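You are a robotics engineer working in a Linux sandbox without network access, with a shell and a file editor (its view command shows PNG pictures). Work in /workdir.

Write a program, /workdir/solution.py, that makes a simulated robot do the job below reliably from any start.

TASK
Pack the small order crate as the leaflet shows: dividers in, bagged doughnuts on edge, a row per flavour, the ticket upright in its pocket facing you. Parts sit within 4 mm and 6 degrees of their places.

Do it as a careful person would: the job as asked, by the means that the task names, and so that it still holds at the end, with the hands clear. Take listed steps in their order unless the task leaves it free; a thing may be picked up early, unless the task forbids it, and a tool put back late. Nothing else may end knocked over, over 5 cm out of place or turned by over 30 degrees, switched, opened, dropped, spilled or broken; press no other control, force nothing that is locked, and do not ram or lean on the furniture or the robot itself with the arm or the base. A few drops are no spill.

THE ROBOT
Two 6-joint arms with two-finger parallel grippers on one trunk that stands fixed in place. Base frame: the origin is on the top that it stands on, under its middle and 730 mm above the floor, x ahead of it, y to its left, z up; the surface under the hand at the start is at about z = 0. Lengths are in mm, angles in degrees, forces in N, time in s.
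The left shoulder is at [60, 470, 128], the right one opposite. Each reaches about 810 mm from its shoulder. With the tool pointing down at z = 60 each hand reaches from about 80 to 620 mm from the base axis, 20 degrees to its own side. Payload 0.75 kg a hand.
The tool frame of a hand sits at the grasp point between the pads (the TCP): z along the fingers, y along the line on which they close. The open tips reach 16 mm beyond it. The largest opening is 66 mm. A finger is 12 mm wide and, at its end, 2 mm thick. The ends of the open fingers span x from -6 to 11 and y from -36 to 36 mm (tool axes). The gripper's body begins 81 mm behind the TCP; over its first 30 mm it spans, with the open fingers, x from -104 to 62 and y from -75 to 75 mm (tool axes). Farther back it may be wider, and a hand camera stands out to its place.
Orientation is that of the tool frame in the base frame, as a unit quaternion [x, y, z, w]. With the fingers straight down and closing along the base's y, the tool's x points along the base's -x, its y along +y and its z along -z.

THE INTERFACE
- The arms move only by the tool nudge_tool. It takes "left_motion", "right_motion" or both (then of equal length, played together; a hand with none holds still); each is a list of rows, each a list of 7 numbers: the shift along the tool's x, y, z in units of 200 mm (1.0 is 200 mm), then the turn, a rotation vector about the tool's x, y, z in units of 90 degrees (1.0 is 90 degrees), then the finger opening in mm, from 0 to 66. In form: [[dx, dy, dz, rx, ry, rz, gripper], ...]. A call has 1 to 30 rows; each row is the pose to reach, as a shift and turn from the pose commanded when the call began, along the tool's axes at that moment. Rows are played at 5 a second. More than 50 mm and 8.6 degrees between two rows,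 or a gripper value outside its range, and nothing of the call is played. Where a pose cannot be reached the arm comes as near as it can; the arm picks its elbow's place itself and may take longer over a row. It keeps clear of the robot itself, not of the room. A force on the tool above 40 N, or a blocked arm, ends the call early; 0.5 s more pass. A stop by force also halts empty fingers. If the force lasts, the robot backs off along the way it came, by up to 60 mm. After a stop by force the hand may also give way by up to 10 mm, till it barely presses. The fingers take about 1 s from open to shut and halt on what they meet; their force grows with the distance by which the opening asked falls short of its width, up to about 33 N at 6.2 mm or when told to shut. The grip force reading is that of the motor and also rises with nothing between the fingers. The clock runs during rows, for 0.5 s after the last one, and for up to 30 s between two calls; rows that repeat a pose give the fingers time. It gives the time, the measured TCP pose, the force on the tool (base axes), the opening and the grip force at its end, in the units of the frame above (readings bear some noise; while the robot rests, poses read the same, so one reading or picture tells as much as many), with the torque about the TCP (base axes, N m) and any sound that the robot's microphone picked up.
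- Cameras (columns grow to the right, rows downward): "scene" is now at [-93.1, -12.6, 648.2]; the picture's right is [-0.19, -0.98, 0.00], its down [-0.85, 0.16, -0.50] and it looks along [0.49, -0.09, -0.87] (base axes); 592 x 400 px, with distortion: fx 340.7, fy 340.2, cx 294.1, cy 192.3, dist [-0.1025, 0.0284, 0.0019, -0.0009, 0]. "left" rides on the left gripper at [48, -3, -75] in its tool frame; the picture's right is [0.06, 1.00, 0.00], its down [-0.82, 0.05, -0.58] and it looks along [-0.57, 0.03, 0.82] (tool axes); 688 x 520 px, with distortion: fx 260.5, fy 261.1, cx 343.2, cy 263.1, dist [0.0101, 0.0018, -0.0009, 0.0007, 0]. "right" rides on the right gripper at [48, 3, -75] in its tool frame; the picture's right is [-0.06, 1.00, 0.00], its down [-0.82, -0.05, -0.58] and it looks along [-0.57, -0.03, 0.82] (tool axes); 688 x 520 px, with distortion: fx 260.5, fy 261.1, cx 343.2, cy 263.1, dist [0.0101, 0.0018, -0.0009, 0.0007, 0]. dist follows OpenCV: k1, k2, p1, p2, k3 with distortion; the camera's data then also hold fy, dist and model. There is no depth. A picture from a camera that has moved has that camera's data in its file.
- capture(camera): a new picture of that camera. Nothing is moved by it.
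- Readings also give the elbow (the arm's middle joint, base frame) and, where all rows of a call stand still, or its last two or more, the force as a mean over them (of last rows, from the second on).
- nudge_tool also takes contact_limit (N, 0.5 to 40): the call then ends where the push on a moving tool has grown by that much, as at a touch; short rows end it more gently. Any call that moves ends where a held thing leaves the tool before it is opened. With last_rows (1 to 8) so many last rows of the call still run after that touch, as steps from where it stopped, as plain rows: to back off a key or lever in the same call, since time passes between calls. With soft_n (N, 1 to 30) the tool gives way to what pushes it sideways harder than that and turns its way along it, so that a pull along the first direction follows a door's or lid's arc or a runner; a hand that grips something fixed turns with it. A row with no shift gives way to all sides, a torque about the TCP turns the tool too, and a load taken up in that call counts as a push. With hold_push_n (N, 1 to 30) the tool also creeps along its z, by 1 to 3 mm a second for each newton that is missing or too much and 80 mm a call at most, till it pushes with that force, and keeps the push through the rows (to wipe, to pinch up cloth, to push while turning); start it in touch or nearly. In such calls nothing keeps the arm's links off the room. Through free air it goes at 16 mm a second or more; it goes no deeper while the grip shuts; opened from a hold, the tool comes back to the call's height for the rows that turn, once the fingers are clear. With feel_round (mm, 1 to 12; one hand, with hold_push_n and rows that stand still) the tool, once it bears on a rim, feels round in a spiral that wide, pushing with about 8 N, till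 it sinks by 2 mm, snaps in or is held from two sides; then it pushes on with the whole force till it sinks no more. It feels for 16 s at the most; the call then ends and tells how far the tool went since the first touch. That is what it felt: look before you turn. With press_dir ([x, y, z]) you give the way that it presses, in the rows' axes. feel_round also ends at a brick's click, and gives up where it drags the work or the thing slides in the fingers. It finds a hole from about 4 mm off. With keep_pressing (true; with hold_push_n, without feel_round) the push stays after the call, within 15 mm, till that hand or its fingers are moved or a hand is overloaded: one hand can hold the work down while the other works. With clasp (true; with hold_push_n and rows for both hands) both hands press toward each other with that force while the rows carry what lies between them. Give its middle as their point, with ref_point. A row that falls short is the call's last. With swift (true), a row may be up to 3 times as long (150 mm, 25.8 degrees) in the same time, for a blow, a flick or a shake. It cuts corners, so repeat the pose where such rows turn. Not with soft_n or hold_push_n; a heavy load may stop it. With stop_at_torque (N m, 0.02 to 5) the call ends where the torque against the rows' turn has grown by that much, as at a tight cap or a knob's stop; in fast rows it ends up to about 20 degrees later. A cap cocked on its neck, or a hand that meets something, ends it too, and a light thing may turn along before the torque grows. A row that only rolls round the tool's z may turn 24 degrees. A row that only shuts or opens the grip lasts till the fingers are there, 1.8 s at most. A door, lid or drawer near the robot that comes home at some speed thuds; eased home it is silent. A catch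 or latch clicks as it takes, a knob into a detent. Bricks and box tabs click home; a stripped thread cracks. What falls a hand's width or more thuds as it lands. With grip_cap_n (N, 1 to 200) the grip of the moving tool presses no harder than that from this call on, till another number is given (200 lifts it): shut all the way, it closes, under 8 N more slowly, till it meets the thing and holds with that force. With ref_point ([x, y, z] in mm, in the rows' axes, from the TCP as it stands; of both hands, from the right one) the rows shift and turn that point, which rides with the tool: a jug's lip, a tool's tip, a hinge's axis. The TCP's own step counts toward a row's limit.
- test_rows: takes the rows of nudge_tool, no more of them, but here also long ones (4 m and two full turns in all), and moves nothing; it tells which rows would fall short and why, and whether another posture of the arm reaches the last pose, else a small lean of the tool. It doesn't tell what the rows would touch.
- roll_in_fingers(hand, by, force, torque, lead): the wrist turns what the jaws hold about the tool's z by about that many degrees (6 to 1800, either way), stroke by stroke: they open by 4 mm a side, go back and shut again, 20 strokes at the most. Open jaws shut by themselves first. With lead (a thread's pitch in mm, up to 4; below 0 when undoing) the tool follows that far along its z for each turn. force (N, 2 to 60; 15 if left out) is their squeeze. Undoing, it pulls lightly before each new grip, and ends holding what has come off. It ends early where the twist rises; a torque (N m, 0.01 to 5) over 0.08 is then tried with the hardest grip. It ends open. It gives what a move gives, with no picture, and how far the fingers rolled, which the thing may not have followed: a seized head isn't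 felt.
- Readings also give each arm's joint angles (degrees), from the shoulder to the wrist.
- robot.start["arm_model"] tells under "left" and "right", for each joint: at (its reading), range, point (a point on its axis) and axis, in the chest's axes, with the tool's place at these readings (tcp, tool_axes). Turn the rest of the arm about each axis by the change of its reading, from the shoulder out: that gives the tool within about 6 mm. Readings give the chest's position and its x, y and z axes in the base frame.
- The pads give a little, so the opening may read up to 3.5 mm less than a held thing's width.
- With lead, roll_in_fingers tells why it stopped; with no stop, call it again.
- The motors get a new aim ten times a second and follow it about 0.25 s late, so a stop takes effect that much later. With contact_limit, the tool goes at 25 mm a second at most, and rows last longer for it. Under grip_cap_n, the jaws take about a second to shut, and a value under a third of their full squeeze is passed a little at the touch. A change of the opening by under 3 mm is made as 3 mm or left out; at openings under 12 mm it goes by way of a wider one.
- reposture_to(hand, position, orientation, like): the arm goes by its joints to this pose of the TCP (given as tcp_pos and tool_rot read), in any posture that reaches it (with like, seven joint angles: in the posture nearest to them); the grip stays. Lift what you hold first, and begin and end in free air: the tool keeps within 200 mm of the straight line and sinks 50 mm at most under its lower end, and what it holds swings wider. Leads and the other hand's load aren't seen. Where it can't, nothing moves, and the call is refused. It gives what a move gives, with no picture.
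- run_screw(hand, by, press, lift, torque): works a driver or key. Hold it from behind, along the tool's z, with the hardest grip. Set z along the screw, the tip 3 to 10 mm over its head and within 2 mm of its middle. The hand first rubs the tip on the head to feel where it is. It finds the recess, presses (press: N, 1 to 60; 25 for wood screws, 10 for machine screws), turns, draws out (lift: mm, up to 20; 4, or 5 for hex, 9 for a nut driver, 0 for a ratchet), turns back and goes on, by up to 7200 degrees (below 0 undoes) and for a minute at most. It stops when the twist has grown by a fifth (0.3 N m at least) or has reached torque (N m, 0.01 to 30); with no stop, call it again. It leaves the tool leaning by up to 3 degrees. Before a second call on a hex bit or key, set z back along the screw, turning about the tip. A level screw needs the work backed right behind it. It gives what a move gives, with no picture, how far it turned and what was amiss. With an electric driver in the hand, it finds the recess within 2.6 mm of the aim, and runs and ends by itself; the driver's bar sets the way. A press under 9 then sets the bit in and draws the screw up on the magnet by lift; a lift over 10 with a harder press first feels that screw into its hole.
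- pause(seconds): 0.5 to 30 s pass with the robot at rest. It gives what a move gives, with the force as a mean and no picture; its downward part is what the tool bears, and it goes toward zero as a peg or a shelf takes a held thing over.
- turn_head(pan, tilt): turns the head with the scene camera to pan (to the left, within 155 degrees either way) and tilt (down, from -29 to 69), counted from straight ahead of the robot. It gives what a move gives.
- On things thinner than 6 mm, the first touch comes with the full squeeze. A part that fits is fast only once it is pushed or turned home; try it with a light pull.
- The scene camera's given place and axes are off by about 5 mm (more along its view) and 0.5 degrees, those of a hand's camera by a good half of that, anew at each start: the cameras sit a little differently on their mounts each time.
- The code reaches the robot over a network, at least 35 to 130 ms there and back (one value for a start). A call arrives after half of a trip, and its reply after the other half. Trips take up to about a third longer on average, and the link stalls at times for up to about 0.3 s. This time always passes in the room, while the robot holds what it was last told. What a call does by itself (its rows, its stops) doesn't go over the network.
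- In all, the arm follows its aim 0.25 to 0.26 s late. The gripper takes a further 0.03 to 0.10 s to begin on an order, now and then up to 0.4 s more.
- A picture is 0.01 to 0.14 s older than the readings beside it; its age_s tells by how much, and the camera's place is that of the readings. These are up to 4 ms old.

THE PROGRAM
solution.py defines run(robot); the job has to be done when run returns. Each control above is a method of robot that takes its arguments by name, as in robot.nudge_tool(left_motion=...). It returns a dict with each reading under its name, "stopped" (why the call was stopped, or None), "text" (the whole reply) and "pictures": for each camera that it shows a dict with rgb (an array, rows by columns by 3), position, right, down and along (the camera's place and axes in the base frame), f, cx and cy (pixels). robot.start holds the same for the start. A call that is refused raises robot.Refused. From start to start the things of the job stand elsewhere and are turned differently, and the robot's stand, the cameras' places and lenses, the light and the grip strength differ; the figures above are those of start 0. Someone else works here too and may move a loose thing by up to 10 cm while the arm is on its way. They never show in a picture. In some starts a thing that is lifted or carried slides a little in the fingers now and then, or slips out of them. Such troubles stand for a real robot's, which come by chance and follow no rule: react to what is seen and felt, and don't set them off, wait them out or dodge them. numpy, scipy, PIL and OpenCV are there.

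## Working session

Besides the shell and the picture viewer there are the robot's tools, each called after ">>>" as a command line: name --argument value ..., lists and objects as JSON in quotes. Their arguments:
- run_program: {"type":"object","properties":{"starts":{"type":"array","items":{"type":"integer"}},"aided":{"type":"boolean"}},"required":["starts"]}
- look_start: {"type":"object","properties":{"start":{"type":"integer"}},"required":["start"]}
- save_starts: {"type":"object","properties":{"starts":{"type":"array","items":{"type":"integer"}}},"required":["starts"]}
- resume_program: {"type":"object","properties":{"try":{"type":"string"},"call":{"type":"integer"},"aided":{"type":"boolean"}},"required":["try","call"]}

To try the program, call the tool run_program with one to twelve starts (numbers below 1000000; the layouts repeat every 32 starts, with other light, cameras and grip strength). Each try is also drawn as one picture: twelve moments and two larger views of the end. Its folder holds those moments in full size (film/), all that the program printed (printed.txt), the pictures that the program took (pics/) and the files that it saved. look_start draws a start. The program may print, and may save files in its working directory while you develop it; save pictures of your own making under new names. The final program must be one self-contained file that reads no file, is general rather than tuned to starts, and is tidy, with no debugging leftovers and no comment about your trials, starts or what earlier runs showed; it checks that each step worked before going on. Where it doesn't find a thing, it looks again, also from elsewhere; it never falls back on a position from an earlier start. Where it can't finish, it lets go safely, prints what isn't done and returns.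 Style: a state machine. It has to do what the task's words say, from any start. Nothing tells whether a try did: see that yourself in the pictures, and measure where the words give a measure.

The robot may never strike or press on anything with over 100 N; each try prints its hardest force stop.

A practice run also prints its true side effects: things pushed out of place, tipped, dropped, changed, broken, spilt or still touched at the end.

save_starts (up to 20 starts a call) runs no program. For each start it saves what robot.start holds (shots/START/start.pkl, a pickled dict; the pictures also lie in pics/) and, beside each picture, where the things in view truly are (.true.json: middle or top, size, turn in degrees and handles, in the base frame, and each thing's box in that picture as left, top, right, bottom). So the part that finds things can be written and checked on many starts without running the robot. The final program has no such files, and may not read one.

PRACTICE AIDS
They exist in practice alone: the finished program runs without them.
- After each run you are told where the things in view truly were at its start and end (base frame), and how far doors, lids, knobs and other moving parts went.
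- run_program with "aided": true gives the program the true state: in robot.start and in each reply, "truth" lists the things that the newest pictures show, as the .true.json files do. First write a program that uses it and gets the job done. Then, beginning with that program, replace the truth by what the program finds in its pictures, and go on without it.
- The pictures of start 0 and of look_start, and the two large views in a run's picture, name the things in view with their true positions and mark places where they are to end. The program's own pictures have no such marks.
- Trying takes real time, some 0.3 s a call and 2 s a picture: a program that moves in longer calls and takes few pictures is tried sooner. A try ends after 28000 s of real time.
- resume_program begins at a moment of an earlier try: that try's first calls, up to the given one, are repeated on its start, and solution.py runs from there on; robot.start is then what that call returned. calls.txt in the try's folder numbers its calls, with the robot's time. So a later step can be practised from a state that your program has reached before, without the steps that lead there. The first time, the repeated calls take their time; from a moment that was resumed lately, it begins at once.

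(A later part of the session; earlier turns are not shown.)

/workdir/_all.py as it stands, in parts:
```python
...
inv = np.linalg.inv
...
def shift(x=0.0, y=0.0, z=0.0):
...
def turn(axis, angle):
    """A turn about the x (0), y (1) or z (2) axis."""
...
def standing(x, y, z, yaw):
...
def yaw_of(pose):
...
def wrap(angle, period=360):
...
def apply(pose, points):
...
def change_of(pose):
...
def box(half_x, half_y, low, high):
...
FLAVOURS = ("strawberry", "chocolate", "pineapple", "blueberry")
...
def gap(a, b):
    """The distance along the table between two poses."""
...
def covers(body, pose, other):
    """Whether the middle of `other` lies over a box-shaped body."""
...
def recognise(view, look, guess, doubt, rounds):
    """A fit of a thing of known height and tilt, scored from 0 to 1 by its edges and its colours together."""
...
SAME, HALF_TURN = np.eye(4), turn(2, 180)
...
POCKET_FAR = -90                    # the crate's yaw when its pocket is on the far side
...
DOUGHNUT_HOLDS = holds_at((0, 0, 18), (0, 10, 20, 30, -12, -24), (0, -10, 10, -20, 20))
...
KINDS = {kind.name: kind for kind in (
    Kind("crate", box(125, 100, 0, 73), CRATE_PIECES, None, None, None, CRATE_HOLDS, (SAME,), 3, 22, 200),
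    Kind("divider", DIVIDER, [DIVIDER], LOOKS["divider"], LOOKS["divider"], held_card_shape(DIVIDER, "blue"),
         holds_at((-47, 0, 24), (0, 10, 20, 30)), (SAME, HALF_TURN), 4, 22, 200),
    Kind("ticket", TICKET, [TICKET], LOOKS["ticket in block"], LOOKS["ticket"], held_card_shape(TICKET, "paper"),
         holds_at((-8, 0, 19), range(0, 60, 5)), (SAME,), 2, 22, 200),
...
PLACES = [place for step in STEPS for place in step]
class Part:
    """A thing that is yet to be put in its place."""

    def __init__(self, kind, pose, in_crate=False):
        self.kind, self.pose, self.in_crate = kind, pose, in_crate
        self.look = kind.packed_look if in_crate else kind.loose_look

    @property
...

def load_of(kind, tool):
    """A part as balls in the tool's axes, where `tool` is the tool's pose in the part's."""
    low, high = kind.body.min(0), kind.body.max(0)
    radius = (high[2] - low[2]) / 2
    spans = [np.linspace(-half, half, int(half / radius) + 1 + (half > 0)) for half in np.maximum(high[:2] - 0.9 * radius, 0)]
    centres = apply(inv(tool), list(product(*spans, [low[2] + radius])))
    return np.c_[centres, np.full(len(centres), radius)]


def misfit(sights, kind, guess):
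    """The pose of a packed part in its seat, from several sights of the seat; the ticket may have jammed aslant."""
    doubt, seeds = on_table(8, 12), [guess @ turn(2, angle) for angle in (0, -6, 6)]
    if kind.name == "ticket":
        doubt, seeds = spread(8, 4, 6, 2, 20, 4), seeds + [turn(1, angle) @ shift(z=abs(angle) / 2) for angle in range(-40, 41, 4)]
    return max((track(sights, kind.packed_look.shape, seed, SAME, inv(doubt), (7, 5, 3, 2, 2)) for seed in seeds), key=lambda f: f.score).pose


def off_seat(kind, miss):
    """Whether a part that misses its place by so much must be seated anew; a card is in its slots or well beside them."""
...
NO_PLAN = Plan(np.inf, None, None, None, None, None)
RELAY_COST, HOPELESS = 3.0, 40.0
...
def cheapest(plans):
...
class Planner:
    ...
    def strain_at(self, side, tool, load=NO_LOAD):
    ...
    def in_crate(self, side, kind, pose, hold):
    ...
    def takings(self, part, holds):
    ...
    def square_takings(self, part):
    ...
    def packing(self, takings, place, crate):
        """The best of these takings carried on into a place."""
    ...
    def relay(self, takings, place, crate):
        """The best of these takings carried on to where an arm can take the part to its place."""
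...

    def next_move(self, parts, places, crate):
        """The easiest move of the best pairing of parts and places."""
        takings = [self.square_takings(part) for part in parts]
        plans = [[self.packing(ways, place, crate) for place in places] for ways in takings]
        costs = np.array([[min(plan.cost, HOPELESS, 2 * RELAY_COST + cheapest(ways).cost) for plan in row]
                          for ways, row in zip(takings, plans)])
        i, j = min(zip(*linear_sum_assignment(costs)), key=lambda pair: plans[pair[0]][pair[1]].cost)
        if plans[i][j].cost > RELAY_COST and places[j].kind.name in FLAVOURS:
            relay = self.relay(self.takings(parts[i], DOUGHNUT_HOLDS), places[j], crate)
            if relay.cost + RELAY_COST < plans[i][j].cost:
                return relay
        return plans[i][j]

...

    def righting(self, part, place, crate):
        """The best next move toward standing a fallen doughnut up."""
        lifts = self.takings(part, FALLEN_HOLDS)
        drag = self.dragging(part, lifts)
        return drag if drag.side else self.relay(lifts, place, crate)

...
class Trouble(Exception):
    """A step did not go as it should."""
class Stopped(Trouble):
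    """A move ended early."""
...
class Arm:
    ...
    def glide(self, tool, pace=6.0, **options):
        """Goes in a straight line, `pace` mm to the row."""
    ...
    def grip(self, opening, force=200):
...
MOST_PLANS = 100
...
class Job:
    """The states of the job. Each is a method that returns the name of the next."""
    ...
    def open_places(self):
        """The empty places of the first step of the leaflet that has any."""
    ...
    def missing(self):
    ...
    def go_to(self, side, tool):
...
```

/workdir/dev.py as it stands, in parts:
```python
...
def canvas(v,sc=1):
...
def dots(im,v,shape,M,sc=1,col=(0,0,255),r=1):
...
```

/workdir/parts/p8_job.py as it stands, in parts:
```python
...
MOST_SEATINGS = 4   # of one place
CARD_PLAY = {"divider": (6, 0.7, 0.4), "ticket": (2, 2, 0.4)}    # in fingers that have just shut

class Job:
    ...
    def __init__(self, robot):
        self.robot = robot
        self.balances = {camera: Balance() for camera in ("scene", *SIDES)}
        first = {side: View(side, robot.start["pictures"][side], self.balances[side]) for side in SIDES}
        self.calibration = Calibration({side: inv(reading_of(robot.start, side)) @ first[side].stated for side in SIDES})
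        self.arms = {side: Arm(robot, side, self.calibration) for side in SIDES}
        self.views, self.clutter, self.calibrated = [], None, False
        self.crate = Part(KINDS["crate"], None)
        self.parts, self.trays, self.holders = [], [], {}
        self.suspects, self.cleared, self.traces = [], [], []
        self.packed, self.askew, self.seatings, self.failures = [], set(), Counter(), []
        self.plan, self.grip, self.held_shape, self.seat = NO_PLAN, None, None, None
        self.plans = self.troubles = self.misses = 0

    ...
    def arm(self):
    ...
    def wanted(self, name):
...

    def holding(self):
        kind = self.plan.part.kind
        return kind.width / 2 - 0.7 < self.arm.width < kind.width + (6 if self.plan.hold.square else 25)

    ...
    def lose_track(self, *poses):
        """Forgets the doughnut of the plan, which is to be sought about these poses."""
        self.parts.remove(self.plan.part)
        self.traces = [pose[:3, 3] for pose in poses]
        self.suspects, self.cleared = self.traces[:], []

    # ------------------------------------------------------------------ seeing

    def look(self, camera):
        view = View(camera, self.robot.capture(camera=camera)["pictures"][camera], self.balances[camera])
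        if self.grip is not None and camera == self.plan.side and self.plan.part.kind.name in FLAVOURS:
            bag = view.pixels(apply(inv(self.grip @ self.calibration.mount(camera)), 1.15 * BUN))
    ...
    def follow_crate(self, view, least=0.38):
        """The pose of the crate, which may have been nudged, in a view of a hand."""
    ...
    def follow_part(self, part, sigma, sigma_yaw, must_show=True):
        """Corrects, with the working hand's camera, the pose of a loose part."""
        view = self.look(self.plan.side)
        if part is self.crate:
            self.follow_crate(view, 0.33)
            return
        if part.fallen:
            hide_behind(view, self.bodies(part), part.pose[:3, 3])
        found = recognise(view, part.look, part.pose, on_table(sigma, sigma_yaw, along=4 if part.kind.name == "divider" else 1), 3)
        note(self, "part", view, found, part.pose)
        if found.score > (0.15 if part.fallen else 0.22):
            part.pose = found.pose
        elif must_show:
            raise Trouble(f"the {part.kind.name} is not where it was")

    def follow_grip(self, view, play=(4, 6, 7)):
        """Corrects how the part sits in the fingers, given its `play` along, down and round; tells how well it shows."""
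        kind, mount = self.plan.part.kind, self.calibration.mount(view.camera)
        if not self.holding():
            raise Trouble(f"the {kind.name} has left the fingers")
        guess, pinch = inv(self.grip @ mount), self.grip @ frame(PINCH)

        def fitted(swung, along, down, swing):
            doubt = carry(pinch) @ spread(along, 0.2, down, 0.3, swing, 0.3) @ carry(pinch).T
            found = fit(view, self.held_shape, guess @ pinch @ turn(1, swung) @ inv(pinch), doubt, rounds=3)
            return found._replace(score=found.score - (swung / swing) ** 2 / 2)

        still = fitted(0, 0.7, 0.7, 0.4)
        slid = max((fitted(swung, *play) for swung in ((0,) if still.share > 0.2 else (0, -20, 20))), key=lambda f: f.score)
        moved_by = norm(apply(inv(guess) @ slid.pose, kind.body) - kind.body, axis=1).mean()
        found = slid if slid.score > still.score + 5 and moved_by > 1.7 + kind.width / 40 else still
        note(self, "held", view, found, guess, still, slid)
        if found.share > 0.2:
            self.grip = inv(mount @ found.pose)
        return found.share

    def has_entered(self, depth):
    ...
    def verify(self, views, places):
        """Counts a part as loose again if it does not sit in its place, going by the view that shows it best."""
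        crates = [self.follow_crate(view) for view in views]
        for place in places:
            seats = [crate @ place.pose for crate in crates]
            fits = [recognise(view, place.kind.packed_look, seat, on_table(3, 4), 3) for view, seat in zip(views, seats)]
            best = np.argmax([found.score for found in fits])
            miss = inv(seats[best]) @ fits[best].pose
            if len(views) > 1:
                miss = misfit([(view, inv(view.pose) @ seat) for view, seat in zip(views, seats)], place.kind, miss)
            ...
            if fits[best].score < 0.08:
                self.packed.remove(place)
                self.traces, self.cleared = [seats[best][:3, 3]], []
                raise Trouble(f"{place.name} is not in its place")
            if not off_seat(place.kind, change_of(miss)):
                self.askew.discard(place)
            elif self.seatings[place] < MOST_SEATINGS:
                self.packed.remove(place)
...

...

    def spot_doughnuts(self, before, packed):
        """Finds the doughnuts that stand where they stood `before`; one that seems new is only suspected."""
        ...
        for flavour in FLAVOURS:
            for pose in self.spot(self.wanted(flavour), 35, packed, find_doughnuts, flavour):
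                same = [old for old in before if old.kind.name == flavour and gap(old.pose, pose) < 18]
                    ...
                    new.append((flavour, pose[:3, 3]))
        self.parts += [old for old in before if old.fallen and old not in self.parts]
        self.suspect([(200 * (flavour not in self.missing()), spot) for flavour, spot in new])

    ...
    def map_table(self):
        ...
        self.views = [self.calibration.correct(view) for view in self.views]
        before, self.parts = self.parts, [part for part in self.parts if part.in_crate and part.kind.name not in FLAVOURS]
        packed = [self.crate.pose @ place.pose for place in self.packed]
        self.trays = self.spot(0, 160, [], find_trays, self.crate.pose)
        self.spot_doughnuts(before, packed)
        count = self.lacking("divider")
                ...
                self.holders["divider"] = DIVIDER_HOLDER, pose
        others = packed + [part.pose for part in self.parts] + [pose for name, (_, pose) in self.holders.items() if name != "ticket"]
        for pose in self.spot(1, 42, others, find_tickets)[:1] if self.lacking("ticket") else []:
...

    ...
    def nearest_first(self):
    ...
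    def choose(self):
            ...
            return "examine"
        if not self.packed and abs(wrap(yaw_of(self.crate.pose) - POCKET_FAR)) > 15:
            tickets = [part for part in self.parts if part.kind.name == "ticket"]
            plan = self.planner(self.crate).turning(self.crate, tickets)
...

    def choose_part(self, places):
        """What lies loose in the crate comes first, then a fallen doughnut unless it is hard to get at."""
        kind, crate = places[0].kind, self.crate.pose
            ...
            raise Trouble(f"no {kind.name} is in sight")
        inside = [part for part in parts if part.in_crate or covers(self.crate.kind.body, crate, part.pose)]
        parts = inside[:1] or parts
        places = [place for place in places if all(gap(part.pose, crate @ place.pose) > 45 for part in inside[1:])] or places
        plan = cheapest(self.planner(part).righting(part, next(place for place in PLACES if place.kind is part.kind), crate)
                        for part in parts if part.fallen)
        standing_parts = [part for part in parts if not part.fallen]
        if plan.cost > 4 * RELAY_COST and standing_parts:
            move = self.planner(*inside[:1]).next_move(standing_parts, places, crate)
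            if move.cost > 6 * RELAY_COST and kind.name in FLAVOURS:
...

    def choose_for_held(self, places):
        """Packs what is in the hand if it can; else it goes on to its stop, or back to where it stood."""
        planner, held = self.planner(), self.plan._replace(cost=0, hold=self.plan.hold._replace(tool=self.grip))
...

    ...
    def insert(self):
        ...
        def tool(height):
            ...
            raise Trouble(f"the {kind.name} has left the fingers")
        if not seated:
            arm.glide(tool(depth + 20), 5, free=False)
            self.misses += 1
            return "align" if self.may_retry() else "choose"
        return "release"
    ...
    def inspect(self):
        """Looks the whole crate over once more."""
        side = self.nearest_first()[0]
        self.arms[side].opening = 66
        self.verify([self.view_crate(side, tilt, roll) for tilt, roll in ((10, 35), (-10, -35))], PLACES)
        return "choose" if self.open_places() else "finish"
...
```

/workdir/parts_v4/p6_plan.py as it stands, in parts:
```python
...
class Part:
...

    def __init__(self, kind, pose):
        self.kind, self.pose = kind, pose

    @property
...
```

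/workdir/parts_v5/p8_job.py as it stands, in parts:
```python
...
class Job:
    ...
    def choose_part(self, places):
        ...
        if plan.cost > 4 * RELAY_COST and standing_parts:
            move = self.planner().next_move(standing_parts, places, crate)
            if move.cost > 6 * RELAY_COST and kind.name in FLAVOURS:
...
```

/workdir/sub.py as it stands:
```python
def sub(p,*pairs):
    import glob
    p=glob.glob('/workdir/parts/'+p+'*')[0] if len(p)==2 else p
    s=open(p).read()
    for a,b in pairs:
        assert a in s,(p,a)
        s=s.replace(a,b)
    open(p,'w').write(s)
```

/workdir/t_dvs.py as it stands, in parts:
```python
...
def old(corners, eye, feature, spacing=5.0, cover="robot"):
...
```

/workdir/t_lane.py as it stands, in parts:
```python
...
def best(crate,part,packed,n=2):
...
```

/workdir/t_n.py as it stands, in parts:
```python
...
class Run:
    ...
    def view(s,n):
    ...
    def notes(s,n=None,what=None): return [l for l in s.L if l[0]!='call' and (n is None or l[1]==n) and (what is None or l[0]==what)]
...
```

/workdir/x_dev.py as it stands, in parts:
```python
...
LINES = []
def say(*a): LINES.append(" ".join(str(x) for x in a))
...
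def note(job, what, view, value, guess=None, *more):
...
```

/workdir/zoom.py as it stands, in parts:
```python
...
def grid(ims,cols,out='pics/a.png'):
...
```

```bash
cd /workdir && grep -n "in_crate\|\.look\b" parts/*.py x_*.py | grep -v "self.look(" ; cat > e2.py <<'EOF'
from sub import sub
sub('p6',
('''    def __init__(self, kind, pose, in_crate=False):
        self.kind, self.pose, self.in_crate = kind, pose, in_crate
        self.look = kind.packed_look if in_crate else kind.loose_look
''','''    def __init__(self, kind, pose):
        self.kind, self.pose = kind, pose
'''),
('''for angle in range(-40, 41, 4)]''','''for angle in range(-64, 65, 4)]'''),
('''shift(z=abs(angle) / 2)''','''shift(z=min(abs(angle) / 2, 12))'''),
('''    def next_move(self, parts, places, crate):''','''    def clearing(self, part, crate):
        """The best way to put a standing doughnut somewhere else."""
        return self.relay(self.takings(part, DOUGHNUT_HOLDS), places_of(part.kind)[0], crate)

    def next_move(self, parts, places, crate):'''),
('''    def righting(self, part, place, crate):''','''    def righting(self, part, crate):'''),
('''self.relay(lifts, place, crate)''','''self.relay(lifts, places_of(part.kind)[0], crate)'''),
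('''def load_of(kind, tool):''','''def places_of(kind):
    return [place for place in PLACES if place.kind is kind]


def load_of(kind, tool):'''))
sub('p8',
('"divider": (6, 0.7, 0.4)','"divider": (6, 1.5, 2)'),
('''        self.views, self.clutter, self.calibrated = [], None, False
''','''        self.views, self.clutter, self.calibrated, self.disturbed = [], None, False, False
'''),
('''    def holding(self):
''','''    def in_crate(self, pose):
        return covers(self.crate.kind.body + 7 * Y, self.crate.pose, pose)

    def holding(self):
'''),
('''        self.suspects, self.cleared = self.traces[:], []
''','''        self.suspects, self.cleared = self.traces[:], []
        self.disturbed |= any(gap(pose, self.crate.pose) < 170 for pose in poses)

    def unpack(self, place, pose):
        self.packed.remove(place)
        self.parts.append(Part(place.kind, pose))
'''),
('''        found = recognise(view, part.look, part.pose,''','''        look = part.kind.packed_look if self.in_crate(part.pose) else part.kind.loose_look
        found = recognise(view, look, part.pose,'''),
('''        found = slid if slid.score > still.score + 5 and moved_by > 1.7 + kind.width / 40 else still
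        note(self, "held", view, found, guess, still, slid)
        if found.share > 0.2:
            self.grip = inv(mount @ found.pose)
        return found.share
''','''        best = slid if slid.score > still.score + 5 else still
        found = best if moved_by > 1.7 + kind.width / 40 else still
        note(self, "held", view, found, guess, still, slid)
        if found.share > 0.2:
            self.grip = inv(mount @ found.pose)
        return best.share
'''),
('''        crates = [self.follow_crate(view) for view in views]
''','''        crates, empty = [self.follow_crate(view) for view in views], []
'''),
('''                self.packed.remove(place)
                self.traces, self.cleared = [seats[best][:3, 3]], []
                raise Trouble(f"{place.name} is not in its place")
            if not off_seat(place.kind, change_of(miss)):
''','''                empty.append(place)
            elif not off_seat(place.kind, change_of(miss)):
'''),
('''                self.packed.remove(place)
                self.parts.append(Part(place.kind, seats[best] @ miss, in_crate=True))
            else:
                self.askew.add(place)
''','''                self.unpack(place, seats[best] @ miss)
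            else:
                self.askew.add(place)
        if empty:
            self.packed = [place for place in self.packed if place not in empty]
            self.traces, self.cleared, self.disturbed = [(self.crate.pose @ place.pose)[:3, 3] for place in empty], [], True
            raise Trouble(f"{empty[0].name} is not in its place")
'''),
('''        self.parts += [old for old in before if old.fallen and old not in self.parts]
''',''),
('''        before, self.parts = self.parts, [part for part in self.parts if part.in_crate and part.kind.name not in FLAVOURS]
        packed = [self.crate.pose @ place.pose for place in self.packed]
''','''        before, self.parts = self.parts, [part for part in self.parts if part.fallen or self.in_crate(part.pose)]
        known = [part.pose for part in self.parts] + [self.crate.pose @ place.pose for place in self.packed]
'''),
('self.spot_doughnuts(before, packed)','self.spot_doughnuts(before, known)'),
('def spot_doughnuts(self, before, packed):','def spot_doughnuts(self, before, known):'),
('35, packed, find_doughnuts','35, known, find_doughnuts'),
('others = packed + [part.pose','others = known + [part.pose'),
('''        if not self.packed and abs(wrap(yaw_of(self.crate.pose) - POCKET_FAR)) > 15:
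''','''        strays = [part for part in self.parts if self.in_crate(part.pose) and self.wanted(part.kind.name)]
        if strays:
            plan = self.choose_in_crate(*sorted(strays, key=lambda part: -part.pose[2, 3] - 20 * part.fallen))
        elif self.disturbed and self.packed:
            return "inspect"
        elif not self.packed and abs(wrap(yaw_of(self.crate.pose) - POCKET_FAR)) > 15:
'''),
('''        """What lies loose in the crate comes first, then a fallen doughnut unless it is hard to get at."""''','''        """A fallen doughnut comes first, unless it is hard to get at."""'''),
('''        inside = [part for part in parts if part.in_crate or covers(self.crate.kind.body, crate, part.pose)]
        parts = inside[:1] or parts
        places = [place for place in places if all(gap(part.pose, crate @ place.pose) > 45 for part in inside[1:])] or places
        plan = cheapest(self.planner(part).righting(part, next(place for place in PLACES if place.kind is part.kind), crate)
                        for part in parts if part.fallen)
''','''        plan = cheapest(self.planner(part).righting(part, crate) for part in parts if part.fallen)
'''),
('self.planner(*inside[:1]).next_move','self.planner().next_move'),
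('''    def choose_for_held(self, places):
''','''    def choose_in_crate(self, part, *others):
        """Deals with the topmost of what is loose in the crate. Those that hem a fallen doughnut in are taken out."""
        def hems_in(pose):
            return (abs((pose - part.pose)[:3, 3] @ crate[:3, :3]) < (35, 85, 45)).all()

        crate, planner = self.crate.pose, self.planner(part)
        if not part.fallen:
            free = [place for place in places_of(part.kind) if place not in self.packed
                    and all(gap(other.pose, crate @ place.pose) > 45 + 70 * other.fallen for other in others)]
            if part.kind.name not in FLAVOURS:
                return cheapest(planner.packing(planner.square_takings(part), place, crate) for place in places_of(part.kind) if place not in self.packed)
            return planner.next_move([part], free, crate) if free else planner.clearing(part, crate)
        plans = [planner.righting(part, crate)]
        if plans[0].cost > 5 * RELAY_COST:
            for place in self.packed[:]:
                if place.kind.name in FLAVOURS and hems_in(crate @ place.pose):
                    self.unpack(place, crate @ place.pose)
            plans += [self.planner(other).clearing(other, crate) for other in self.parts if not other.fallen and hems_in(other.pose)]
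        return cheapest(plans)

    def choose_for_held(self, places):
'''),
('''        if not seated:
            arm.glide(tool(depth + 20), 5, free=False)
''','''        if not seated:
            self.disturbed |= kind.name in FLAVOURS
            arm.glide(tool(depth + 20), 5, free=False)
'''),
('''        """Looks the whole crate over once more."""
        side = self.nearest_first()[0]
        self.arms[side].opening = 66
''','''        """Looks over all that is packed: at the end, and when something may have hit it."""
        side = self.nearest_first()[0]
        self.arms[side].opening, self.disturbed = 66, False
'''),
(''')], PLACES)''',''')], self.packed[:])'''),
)
EOF
python e2.py && grep -n "def choose_for_held" -A14 parts/p8_job.py | head -20
```

```text
parts/p6_plan.py:217:    def __init__(self, kind, pose, in_crate=False):
parts/p6_plan.py:218:        self.kind, self.pose, self.in_crate = kind, pose, in_crate
parts/p6_plan.py:219:        self.look = kind.packed_look if in_crate else kind.loose_look
parts/p6_plan.py:312:    def in_crate(self, side, kind, pose, hold):
parts/p6_plan.py:354:        return cheapest(plan._replace(cost=plan.cost + self.in_crate(plan.side, place.kind, goal, plan.hold), goal=goal, place=place)
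parts/p8_job.py:139:        found = recognise(view, part.look, part.pose, on_table(sigma, sigma_yaw, along=4 if part.kind.name == "divider" else 1), 3)
parts/p8_job.py:195:                self.parts.append(Part(place.kind, seats[best] @ miss, in_crate=True))
parts/p8_job.py:265:        before, self.parts = self.parts, [part for part in self.parts if part.in_crate and part.kind.name not in FLAVOURS]
parts/p8_job.py:395:        inside = [part for part in parts if part.in_crate or covers(self.crate.kind.body, crate, part.pose)]
x_drop1.py:20:                robot.turn_head(pan=0, tilt=60); job.look("scene")
x_flat.py:41:            job.look(s); t = show(job, "knocked", name, C[:3, 3]); C = now(t)
x_flat.py:46:        job.go_to(s, at(r0, 110, sg)); job.look(s)
x_flat.py:51:        arm.grip(0, cap); t = rel("shut"); job.look(s)
x_flat.py:52:        arm.glide(shift(z=30) @ arm.tool, 4, free=False); t = rel("lifted"); job.look(s)
x_flat.py:55:            job.go_to(s, K @ turn(0, -a) @ G); t = rel("turned"); job.look(s)
x_flat_pinch.py:41:            job.look(s); t = show(job, "knocked", name, C[:3, 3]); C = now(t)
x_flat_pinch.py:46:        job.go_to(s, at(r0, 110, sg)); job.look(s)
x_flat_pinch.py:51:        arm.grip(0, cap); t = rel("shut"); job.look(s)
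x_flat_pinch.py:52:        arm.glide(shift(z=30) @ arm.tool, 4, free=False); t = rel("lifted"); job.look(s)
x_flat_pinch.py:55:            job.go_to(s, K @ turn(0, -a) @ G); t = rel("turned"); job.look(s)
x_scoop.py:21:    job.go_to(s, shift(z=80) @ goal @ job.grip); arm.glide(goal @ job.grip); job.look(s)
x_scoop.py:30:        job.look(s); t = tr()
x_scoop.py:36:            job.look(s); t = tr()
439:    def choose_for_held(self, places):
440-        """Packs what is in the hand if it can; else it goes on to its stop, or back to where it stood."""
441-        planner, held = self.planner(), self.plan._replace(cost=0, hold=self.plan.hold._replace(tool=self.grip))
442-        plan = cheapest(planner.packing([held], place, self.crate.pose) for place in places if place.kind is held.part.kind)
443-        if plan.cost < HOPELESS and held.hold.square and self.may_retry():
444-            self.plan = plan._replace(hold=self.plan.hold)
445-            return "align"
446-        if self.plan.place:
447-            self.distrust_hold(4)
448-            self.plan = self.plan._replace(goal=held.part.pose, place=None)
449-        return "set_down"
450-
451-    def examine(self):
452-        """Looks closely, from three sides, where a missing doughnut is suspected."""
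453-        near = np.r_[self.suspects.pop(0)[:2], 50]
```

```bash
cd /workdir && cat > e3.py <<'EOF'
from sub import sub
sub('p8',
('''    def in_crate(self, pose):
        return covers(self.crate.kind.body + 7 * Y, self.crate.pose, pose)
''','''    def over_crate(self, pose):
        return covers(box(125, 107, 0, 73), self.crate.pose, pose)

    def strays(self):
        """What is loose in the crate: the topmost first, and what leans before what it leans on."""
        parts = [part for part in self.parts if self.over_crate(part.pose) and self.wanted(part.kind.name)]
        return sorted(parts, key=lambda part: -part.pose[2, 3] - 20 * part.fallen)

    def free_places(self, part):
        """The empty places for a part; a doughnut keeps away from where another is loose."""
        others = [other for other in self.strays() if other is not part and part.kind.name in FLAVOURS]
        return [place for place in places_of(part.kind) if place not in self.packed
                and all(gap(other.pose, self.crate.pose @ place.pose) > 45 + 70 * other.fallen for other in others)]
'''),
('if self.in_crate(part.pose) else','if self.over_crate(part.pose) else'),
('part.fallen or self.in_crate(part.pose)]','part.fallen or self.over_crate(part.pose)]'),
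('''        places = self.open_places()
        self.plans += 1
        if not places:
            return "inspect"
        if self.plans > MOST_PLANS:
            return "give_up"
        if self.grip is not None:
            return self.choose_for_held(places)
        if self.suspects and self.missing():
            return "examine"
        strays = [part for part in self.parts if self.in_crate(part.pose) and self.wanted(part.kind.name)]
        if strays:
            plan = self.choose_in_crate(*sorted(strays, key=lambda part: -part.pose[2, 3] - 20 * part.fallen))
        elif self.disturbed and self.packed:
            return "inspect"
''','''        places, strays = self.open_places(), self.strays()
        self.plans += 1
        if places and self.plans > MOST_PLANS:
            return "give_up"
        if self.grip is not None:
            return self.choose_for_held()
        self.plan = NO_PLAN
        if self.suspects and self.missing():
            return "examine"
        if strays:
            plan = self.choose_in_crate(strays[0])
        elif not places or self.disturbed and self.packed:
            return "inspect"
'''),
('''    def choose_in_crate(self, part, *others):
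        """Deals with the topmost of what is loose in the crate. Those that hem a fallen doughnut in are taken out."""
''','''    def choose_in_crate(self, part):
        """Deals with a part that is loose in the crate; doughnuts that hem a fallen one in are taken out first."""
'''),
('''        crate, planner = self.crate.pose, self.planner(part)
        if not part.fallen:
            free = [place for place in places_of(part.kind) if place not in self.packed
                    and all(gap(other.pose, crate @ place.pose) > 45 + 70 * other.fallen for other in others)]
            if part.kind.name not in FLAVOURS:
                return cheapest(planner.packing(planner.square_takings(part), place, crate) for place in places_of(part.kind) if place not in self.packed)
            return planner.next_move([part], free, crate) if free else planner.clearing(part, crate)
''','''        crate, planner, places = self.crate.pose, self.planner(part), self.free_places(part)
        if not part.fallen:
            return planner.next_move([part], places, crate) if places else planner.clearing(part, crate)
'''),
('''    def choose_for_held(self, places):''','''    def choose_for_held(self):'''),
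('''for place in places if place.kind is held.part.kind)''','''for place in self.free_places(held.part))'''),
)
EOF
python e3.py && cat > x_top.py <<'EOF'
# ---- fault injection: a doughnut is let go over packed ones, or a packed one is pushed over
RND = np.random.default_rng(int(time.time()))
_align = Job.align
def align(job):
    part, arm = job.plan.part, job.arm
    n = sum("DROPPED" in l for l in LINES)
    full = [p for p in job.packed if p.kind.name in FLAVOURS]
    if part.kind.name in FLAVOURS and n < 3 and not getattr(job, "just", 0) and len(full) >= 2 + 2 * n:
        pl = job.planner()
        for _ in range(300):
            at = full[RND.integers(len(full))].pose
            pose = job.crate.pose @ shift(at[0, 3] * 0.8 + RND.uniform(-10, 10), at[1, 3] * 0.7 + RND.uniform(-20, 20), 135) @ turn(2, RND.uniform(0, 360)) @ turn(0, RND.uniform(-20, 20))
            tool = pose @ job.grip
            if pl.strain_at(arm.side, tool) < 1 and pl.strain_at(arm.side, shift(z=30) @ tool, job.load) < 1:
                job.go_to(arm.side, shift(z=30) @ tool); arm.glide(tool, 8); arm.grip(66); arm.glide(shift(z=30) @ tool, 10); arm.grip(0)
                say("DROPPED at", apply(inv(job.crate.pose), pose[:3, 3])); job.just = 1
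                raise Stopped("dropped on purpose")
    return _align(job)
Job.align = align
_check = Job.check
def check(job):
    job.just = 0
    return _check(job)
Job.check = check
EOF
export OMP_NUM_THREADS=1; cat > t_lean.py <<'EOF'
from t_lane import *
for cx,cy in ((205,-78),(350,-60)):
    crate=standing(cx,cy,0,-90)
    for y,z,a,ks in ((-12,42,27,(5,7)),(12,42,-27,(5,7)),(-8,33,70,(5,7)),(-8,33,70,(7,)),(-8,33,70,()),(0,24,90,(5,7)),(20,24,90,(5,)),(45,40,-25,(5,6)),(-20,40,40,(5,))):
        print(cx,y,z,a,ks,best(crate,Part(KINDS['chocolate'],crate@shift(0,y,z)@turn(0,a)),[PLACES[k] for k in (2,3,4,*ks,8,9,10)],2))
EOF
python t_lean.py; cat > t_tq.py <<'EOF'
from t_n import *
R=Run('049_start143');vs=[R.view(n) for n in (719,721)];cs=[l[5][0] for l in R.notes(721,'crate')][-2:]
for l,v in zip(R.notes(721,'crate')[-2:],vs): v.pose=l[3]
p=PLACES[-1];S=[(v,c@p.pose) for v,c in zip(vs,cs)]
m=misfit(S,p.kind,SAME);print(change_of(m))
grid([dots(canvas(v),v,ticket_shape,c@m) for v,c in S],2)
EOF
python t_tq.py
```

```text
205 -12 42 27 (5, 7) 
205 12 42 -27 (5, 7) 
205 -8 33 70 (5, 7) 
205 -8 33 70 (7,)  | 6.4 r scoop close(0.0,-1.0) steep 15 | 6.8 l scoop close(0.0,1.0) steep 15
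205 -8 33 70 ()  | 3.4 r scoop close(0.0,-1.0) steep 15 | 3.8 l scoop close(0.0,1.0) steep 15
205 0 24 90 (5, 7) 
205 20 24 90 (5,)  DRAG 23.5 [ 0. 40.]
205 45 40 -25 (5, 6)  | 14.8 r grasp close(-0.0,-1.0) steep 13 | 14.8 r grasp close(0.0,1.0) steep 13
205 -20 40 40 (5,)  | 34.8 r scoop close(0.0,-0.9) steep 30 | 34.8 r scoop close(0.0,0.9) steep 30
350 -12 42 27 (5, 7) 
350 12 42 -27 (5, 7) 
350 -8 33 70 (5, 7) 
350 -8 33 70 (7,)  | 6.4 r scoop close(0.0,-1.0) steep 15 | 6.5 r scoop close(0.0,1.0) steep 15
350 -8 33 70 ()  | 3.4 r scoop close(0.0,-1.0) steep 15 | 3.5 r scoop close(0.0,1.0) steep 15
350 0 24 90 (5, 7) 
350 20 24 90 (5,)  DRAG 27.2 [ 0. 40.]
350 45 40 -25 (5, 6)  | 15.0 r grasp close(-0.0,-1.0) steep 13 | 15.0 r grasp close(0.0,1.0) steep 13
350 -20 40 40 (5,)  | 36.2 r scoop close(0.0,0.9) steep 30
[ 4.37 -1.13  2.68 -1.49 34.06 -0.92]
```

```bash
cd /workdir && python build.py x_dev.py x_top.py && python -c "import solution" && python -m pyflakes solution.py 2>/dev/null | head
```

```text
(no output)
```

>>> run_program --starts '[168,171,185,190]' --aided true

```text
start 168: the program ran to its end; ended at 2339 s after 1030 calls; force stops 0; side effects: none; picture: runs/050_start168/film.png
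truly, at the start (base frame, mm): small order crate middle [300.0, -71.0, 37.0], turned -85.0 degrees; sealed strawberry doughnut middle [453.0, -75.0, 36.0], turned 91.0 degrees; sealed strawberry doughnut middle [474.0, 364.0, 36.0], turned 104.0 degrees; sealed strawberry doughnut middle [78.0, -221.0, 36.0], turned 141.0 degrees; sealed chocolate doughnut middle [131.0, 74.0, 36.0], turned -54.0 degrees; sealed chocolate doughnut middle [275.0, 418.0, 36.0], turned 45.0 degrees; sealed chocolate doughnut middle [189.0, -374.0, 36.0], turned 149.0 degrees; sealed pineapple doughnut middle [486.0, 201.0, 36.0], turned -61.0 degrees; sealed pineapple doughnut middle [271.0, -275.0, 40.0], turned -90.0 degrees; sealed pineapple doughnut middle [328.0, -359.0, 40.0], turned -90.0 degrees; crate divider middle [372.0, -461.0, 46.0], turned -76.0 degrees; crate divider middle [382.0, -500.0, 46.0], turned -76.0 degrees; order ticket middle [262.0, 319.0, 39.0], turned -88.0 degrees; piston middle [448.0, 500.0, 62.0], turned -90.0 degrees; return spring middle [378.0, 500.0, 15.0], turned -90.0 degrees; sealed blueberry doughnut middle [385.0, -359.0, 40.0], turned -90.0 degrees
truly, at the end (base frame, mm): small order crate middle [308.0, -53.0, 37.0], turned -80.0 degrees; sealed strawberry doughnut middle [347.0, 39.0, 40.0], turned -79.0 degrees; sealed strawberry doughnut middle [233.0, 17.0, 40.0], turned -78.0 degrees; sealed strawberry doughnut middle [292.0, 28.0, 40.0], turned -81.0 degrees; sealed chocolate doughnut middle [305.0, -55.0, 40.0], turned 100.0 degrees; sealed chocolate doughnut middle [362.0, -44.0, 40.0], turned 100.0 degrees; sealed chocolate doughnut middle [248.0, -63.0, 40.0], turned -79.0 degrees; sealed pineapple doughnut middle [263.0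, -146.0, 40.0], turned -80.0 degrees; sealed pineapple doughnut middle [376.0, -123.0, 40.0], turned -80.0 degrees; sealed pineapple doughnut middle [320.0, -135.0, 40.0], turned 99.0 degrees; crate divider middle [313.0, -94.0, 42.0], turned -80.0 degrees; crate divider middle [298.0, -13.0, 42.0], turned -80.0 degrees; order ticket middle [401.0, -36.0, 79.0], turned -80.0 degrees; sealed blueberry doughnut middle [385.0, -359.0, 40.0], turned -90.0 degrees; divider holder middle [377.0, -480.0, 13.0], turned -76.0 degrees; nozzle nut middle [243.0, 505.0, 8.0], turned -90.0 degrees
[154] TROUBLE align: dropped on purpose
[240] TROUBLE set_down: the left arm was stopped (stopped: stopped in row 9 (left hand): the held thing left the t
[373] TROUBLE align: dropped on purpose
[428] TROUBLE grasp: the strawberry is not where it was
[457] TROUBLE grasp: the fingers landed on the strawberry
[529] TROUBLE set_down: the strawberry has left the fingers
[843] TROUBLE align: dropped on purpose
The crate is packed.
1.0/0 1.5/0 1.7/2 2.0/1 1.4/1 1.0/1 1.6/0 1.5/0 1.0/0 1.3/1 2.7/0 0.8/0
cpu 382

start 171: the program ran to its end; ended at 2884 s after 1110 calls; force stops 0; side effects: oc chocolate on the floor; picture: runs/050_start171/film.png
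truly, at the start (base frame, mm): small order crate middle [335.0, -58.0, 37.0], turned -89.0 degrees; sealed strawberry doughnut middle [116.0, 13.0, 36.0], turned -58.0 degrees; sealed strawberry doughnut middle [478.0, 146.0, 36.0], turned 107.0 degrees; sealed strawberry doughnut middle [171.0, -245.0, 36.0], turned 8.0 degrees; sealed chocolate doughnut middle [201.0, 331.0, 36.0], turned -88.0 degrees; sealed chocolate doughnut middle [138.0, 146.0, 36.0], turned 56.0 degrees; sealed chocolate doughnut middle [336.0, -350.0, 40.0], turned -87.0 degrees; sealed pineapple doughnut middle [558.0, 263.0, 36.0], turned 168.0 degrees; sealed pineapple doughnut middle [331.0, -266.0, 40.0], turned -87.0 degrees; sealed pineapple doughnut middle [131.0, -87.0, 36.0], turned 174.0 degrees; crate divider middle [330.0, -467.0, 46.0], turned -61.0 degrees; crate divider middle [350.0, -502.0, 46.0], turned -61.0 degrees; order ticket middle [343.0, 320.0, 39.0], turned -89.0 degrees; sealed blueberry doughnut middle [328.0, 135.0, 40.0], turned -90.0 degrees; sealed blueberry doughnut middle [450.0, -344.0, 40.0], turned -87.0 degrees; ribbed steel tray middle [328.0, 177.0, 8.0], turned -90.0 degrees
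truly, at the end (base frame, mm): small order crate middle [336.0, -55.0, 37.0], turned -89.0 degrees; sealed strawberry doughnut middle [388.0, 30.0, 40.0], turned 91.0 degrees; sealed strawberry doughnut middle [332.0, 29.0, 40.0], turned -89.0 degrees; sealed strawberry doughnut middle [272.0, 27.0, 40.0], turned 91.0 degrees; sealed chocolate doughnut middle [-210.0, -581.0, -709.0], turned 109.0 degrees; sealed chocolate doughnut middle [333.0, -54.0, 40.0], turned -89.0 degrees; sealed chocolate doughnut middle [276.0, -56.0, 40.0], turned 91.0 degrees; sealed pineapple doughnut middle [558.0, 263.0, 36.0], turned 168.0 degrees; sealed pineapple doughnut middle [336.0, -262.0, 40.0], turned -87.0 degrees; sealed pineapple doughnut middle [131.0, -87.0, 36.0], turned 174.0 degrees; crate divider middle [334.0, -97.0, 42.0], turned -89.0 degrees; crate divider middle [332.0, -13.0, 42.0], turned -89.0 degrees; order ticket middle [343.0, 320.0, 39.0], turned -89.0 degrees; sealed blueberry doughnut middle [455.0, -339.0, 40.0], turned -87.0 degrees; ribbed steel tray middle [395.0, -301.0, 8.0], turned -87.0 degrees; divider holder middle [340.0, -484.0, 13.0], turned -61.0 degrees
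[158] TROUBLE align: dropped on purpose
[310] TROUBLE align: dropped on purpose
[362] TROUBLE align: the left arm was stopped (stopped: stopped in row 7 (left hand): the held thing left the tool
[405] TROUBLE approach: the chocolate is not where it was
[566] TROUBLE grasp: the right arm was stopped (stopped: stopped in row 7 (right hand): the held thing left the to
[706] TROUBLE choose: no chocolate is in sight
[748] TROUBLE choose: no chocolate is in sight
[787] TROUBLE choose: no chocolate is in sight
[865] TROUBLE choose: no chocolate is in sight
[947] TROUBLE choose: no chocolate is in sight
[1020] TROUBLE examine: the left arm was stopped (left hand out of reach, approached as far as the arm can: row 30 
[1110] TROUBLE choose: no chocolate is in sight
^^^^^^^^^^^^^^^^
SystemError: dev limit

0.9/0 1.1/0 2.2/0 1.6/0 1.3/0 0.9/0 1.4/0 56.5/0 136.4/2 124.0/2 136.5/2 385.7/0
cpu 626

start 185: the program ran to its end; ended at 1722 s after 775 calls; force stops 0; side effects: none; picture: runs/050_start185/film.png
truly, at the start (base frame, mm): small order crate middle [316.0, -61.0, 37.0], turned -90.0 degrees; sealed strawberry doughnut middle [138.0, 279.0, 36.0], turned -26.0 degrees; sealed strawberry doughnut middle [271.0, 206.0, 40.0], turned 91.0 degrees; sealed strawberry doughnut middle [353.0, -278.0, 40.0], turned -93.0 degrees; sealed chocolate doughnut middle [137.0, 161.0, 36.0], turned -174.0 degrees; sealed chocolate doughnut middle [462.0, 142.0, 36.0], turned -108.0 degrees; sealed chocolate doughnut middle [114.0, -195.0, 36.0], turned 54.0 degrees; sealed pineapple doughnut middle [499.0, 258.0, 36.0], turned -94.0 degrees; sealed pineapple doughnut middle [296.0, -275.0, 40.0], turned -93.0 degrees; sealed pineapple doughnut middle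 [348.0, -362.0, 40.0], turned -93.0 degrees; crate divider middle [327.0, -468.0, 46.0], turned -70.0 degrees; crate divider middle [340.0, -505.0, 46.0], turned -70.0 degrees; order ticket middle [328.0, 352.0, 39.0], turned -87.0 degrees; sealed blueberry doughnut middle [328.0, 135.0, 40.0], turned -90.0 degrees; ribbed steel tray middle [328.0, 177.0, 8.0], turned -90.0 degrees; sealed blueberry doughnut middle [405.0, -365.0, 40.0], turned -93.0 degrees
truly, at the end (base frame, mm): small order crate middle [284.0, -13.0, 37.0], turned -91.0 degrees; sealed strawberry doughnut middle [223.0, 72.0, 40.0], turned 89.0 degrees; sealed strawberry doughnut middle [339.0, 69.0, 40.0], turned -91.0 degrees; sealed strawberry doughnut middle [280.0, 70.0, 40.0], turned 89.0 degrees; sealed chocolate doughnut middle [223.0, -11.0, 40.0], turned 89.0 degrees; sealed chocolate doughnut middle [281.0, -12.0, 40.0], turned 88.0 degrees; sealed chocolate doughnut middle [338.0, -14.0, 40.0], turned -91.0 degrees; sealed pineapple doughnut middle [337.0, -96.0, 40.0], turned 89.0 degrees; sealed pineapple doughnut middle [280.0, -96.0, 40.0], turned 88.0 degrees; sealed pineapple doughnut middle [223.0, -95.0, 40.0], turned -91.0 degrees; crate divider middle [281.0, -54.0, 42.0], turned -91.0 degrees; crate divider middle [281.0, 29.0, 42.0], turned -91.0 degrees; order ticket middle [379.0, -14.0, 79.0], turned -91.0 degrees; sealed blueberry doughnut middle [405.0, -365.0, 40.0], turned -93.0 degrees; divider holder middle [334.0, -486.0, 13.0], turned -71.0 degrees; plunger knob middle [316.0, 500.0, 15.0], turned -90.0 degrees
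[158] TROUBLE align: dropped on purpose
[205] TROUBLE inspect: the middle strawberry doughnut is not in its place
[393] TROUBLE align: dropped on purpose
[525] TROUBLE align: dropped on purpose
[687] TROUBLE align: the crate is not where it was
The crate is packed.
0.9/0 1.5/0 2.3/0 2.1/0 0.7/0 1.3/0 1.3/1 0.9/0 1.2/0 1.2/1 1.5/0 0.7/0
cpu 263

start 190: the program ran to its end; ended at 1574 s after 588 calls; force stops 0; side effects: oc strawberry is still touched; picture: runs/050_start190/film.png
truly, at the start (base frame, mm): small order crate middle [293.0, -133.0, 37.0], turned -89.0 degrees; sealed strawberry doughnut middle [96.0, 77.0, 36.0], turned 34.0 degrees; sealed strawberry doughnut middle [149.0, 331.0, 36.0], turned -19.0 degrees; sealed strawberry doughnut middle [423.0, -390.0, 36.0], turned 90.0 degrees; sealed chocolate doughnut middle [406.0, 122.0, 36.0], turned 140.0 degrees; sealed chocolate doughnut middle [98.0, 203.0, 36.0], turned -123.0 degrees; sealed chocolate doughnut middle [202.0, -363.0, 40.0], turned 93.0 degrees; sealed pineapple doughnut middle [278.0, 169.0, 40.0], turned -90.0 degrees; sealed pineapple doughnut middle [107.0, -200.0, 36.0], turned -14.0 degrees; sealed pineapple doughnut middle [261.0, -407.0, 40.0], turned -92.0 degrees; crate divider middle [307.0, -515.0, 46.0], turned -77.0 degrees; crate divider middle [316.0, -554.0, 46.0], turned -77.0 degrees; order ticket middle [257.0, 326.0, 39.0], turned -109.0 degrees; piston middle [398.0, 450.0, 62.0], turned -90.0 degrees; sealed blueberry doughnut middle [318.0, -409.0, 40.0], turned -92.0 degrees; pump barrel middle [398.0, 530.0, 38.0], turned -90.0 degrees
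truly, at the end (base frame, mm): small order crate middle [296.0, -108.0, 37.0], turned -96.0 degrees; sealed strawberry doughnut middle [293.0, -25.0, 32.0], turned -96.0 degrees; sealed strawberry doughnut middle [316.0, -30.0, 67.0], turned 82.0 degrees; sealed strawberry doughnut middle [369.0, -32.0, 42.0], turned -99.0 degrees; sealed chocolate doughnut middle [406.0, 122.0, 36.0], turned 140.0 degrees; sealed chocolate doughnut middle [98.0, 203.0, 36.0], turned -123.0 degrees; sealed chocolate doughnut middle [202.0, -363.0, 40.0], turned 93.0 degrees; sealed pineapple doughnut middle [107.0, -200.0, 36.0], turned -14.0 degrees; sealed pineapple doughnut middle [261.0, -407.0, 40.0], turned -92.0 degrees; crate divider middle [288.0, -150.0, 42.0], turned -96.0 degrees; crate divider middle [298.0, -67.0, 42.0], turned -96.0 degrees; sealed blueberry doughnut middle [278.0, 85.0, 40.0], turned -90.0 degrees; ribbed steel tray middle [278.0, 127.0, 8.0], turned -90.0 degrees; sealed blueberry doughnut middle [318.0, -409.0, 40.0], turned -92.0 degrees; leaflet middle [562.0, -229.0, 133.0], turned -91.0 degrees; ribbed steel tray middle [263.0, -365.0, 8.0], turned -92.0 degrees
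[121] TROUBLE grasp: the strawberry is not where it was
[225] TROUBLE align: dropped on purpose
[288] TROUBLE grasp: the fingers landed on the strawberry
[319] TROUBLE grasp: the fingers landed on the strawberry
[381] TROUBLE approach: the strawberry is not where it was
[459] TROUBLE choose: no arm can make the next move
[518] TROUBLE grasp: the fingers landed on the strawberry
[588] TROUBLE grasp: the fingers landed on the strawberry
^^^^^^^^^^^^^^^^
SystemError: dev limit

1.5/0 1.3/0 49.4/68 11.0/68 11.5/18 263.5/9 256.2/56 242.4/56 121.2/82 177.1/82 225.4/4 465.3/13
cpu 438
```

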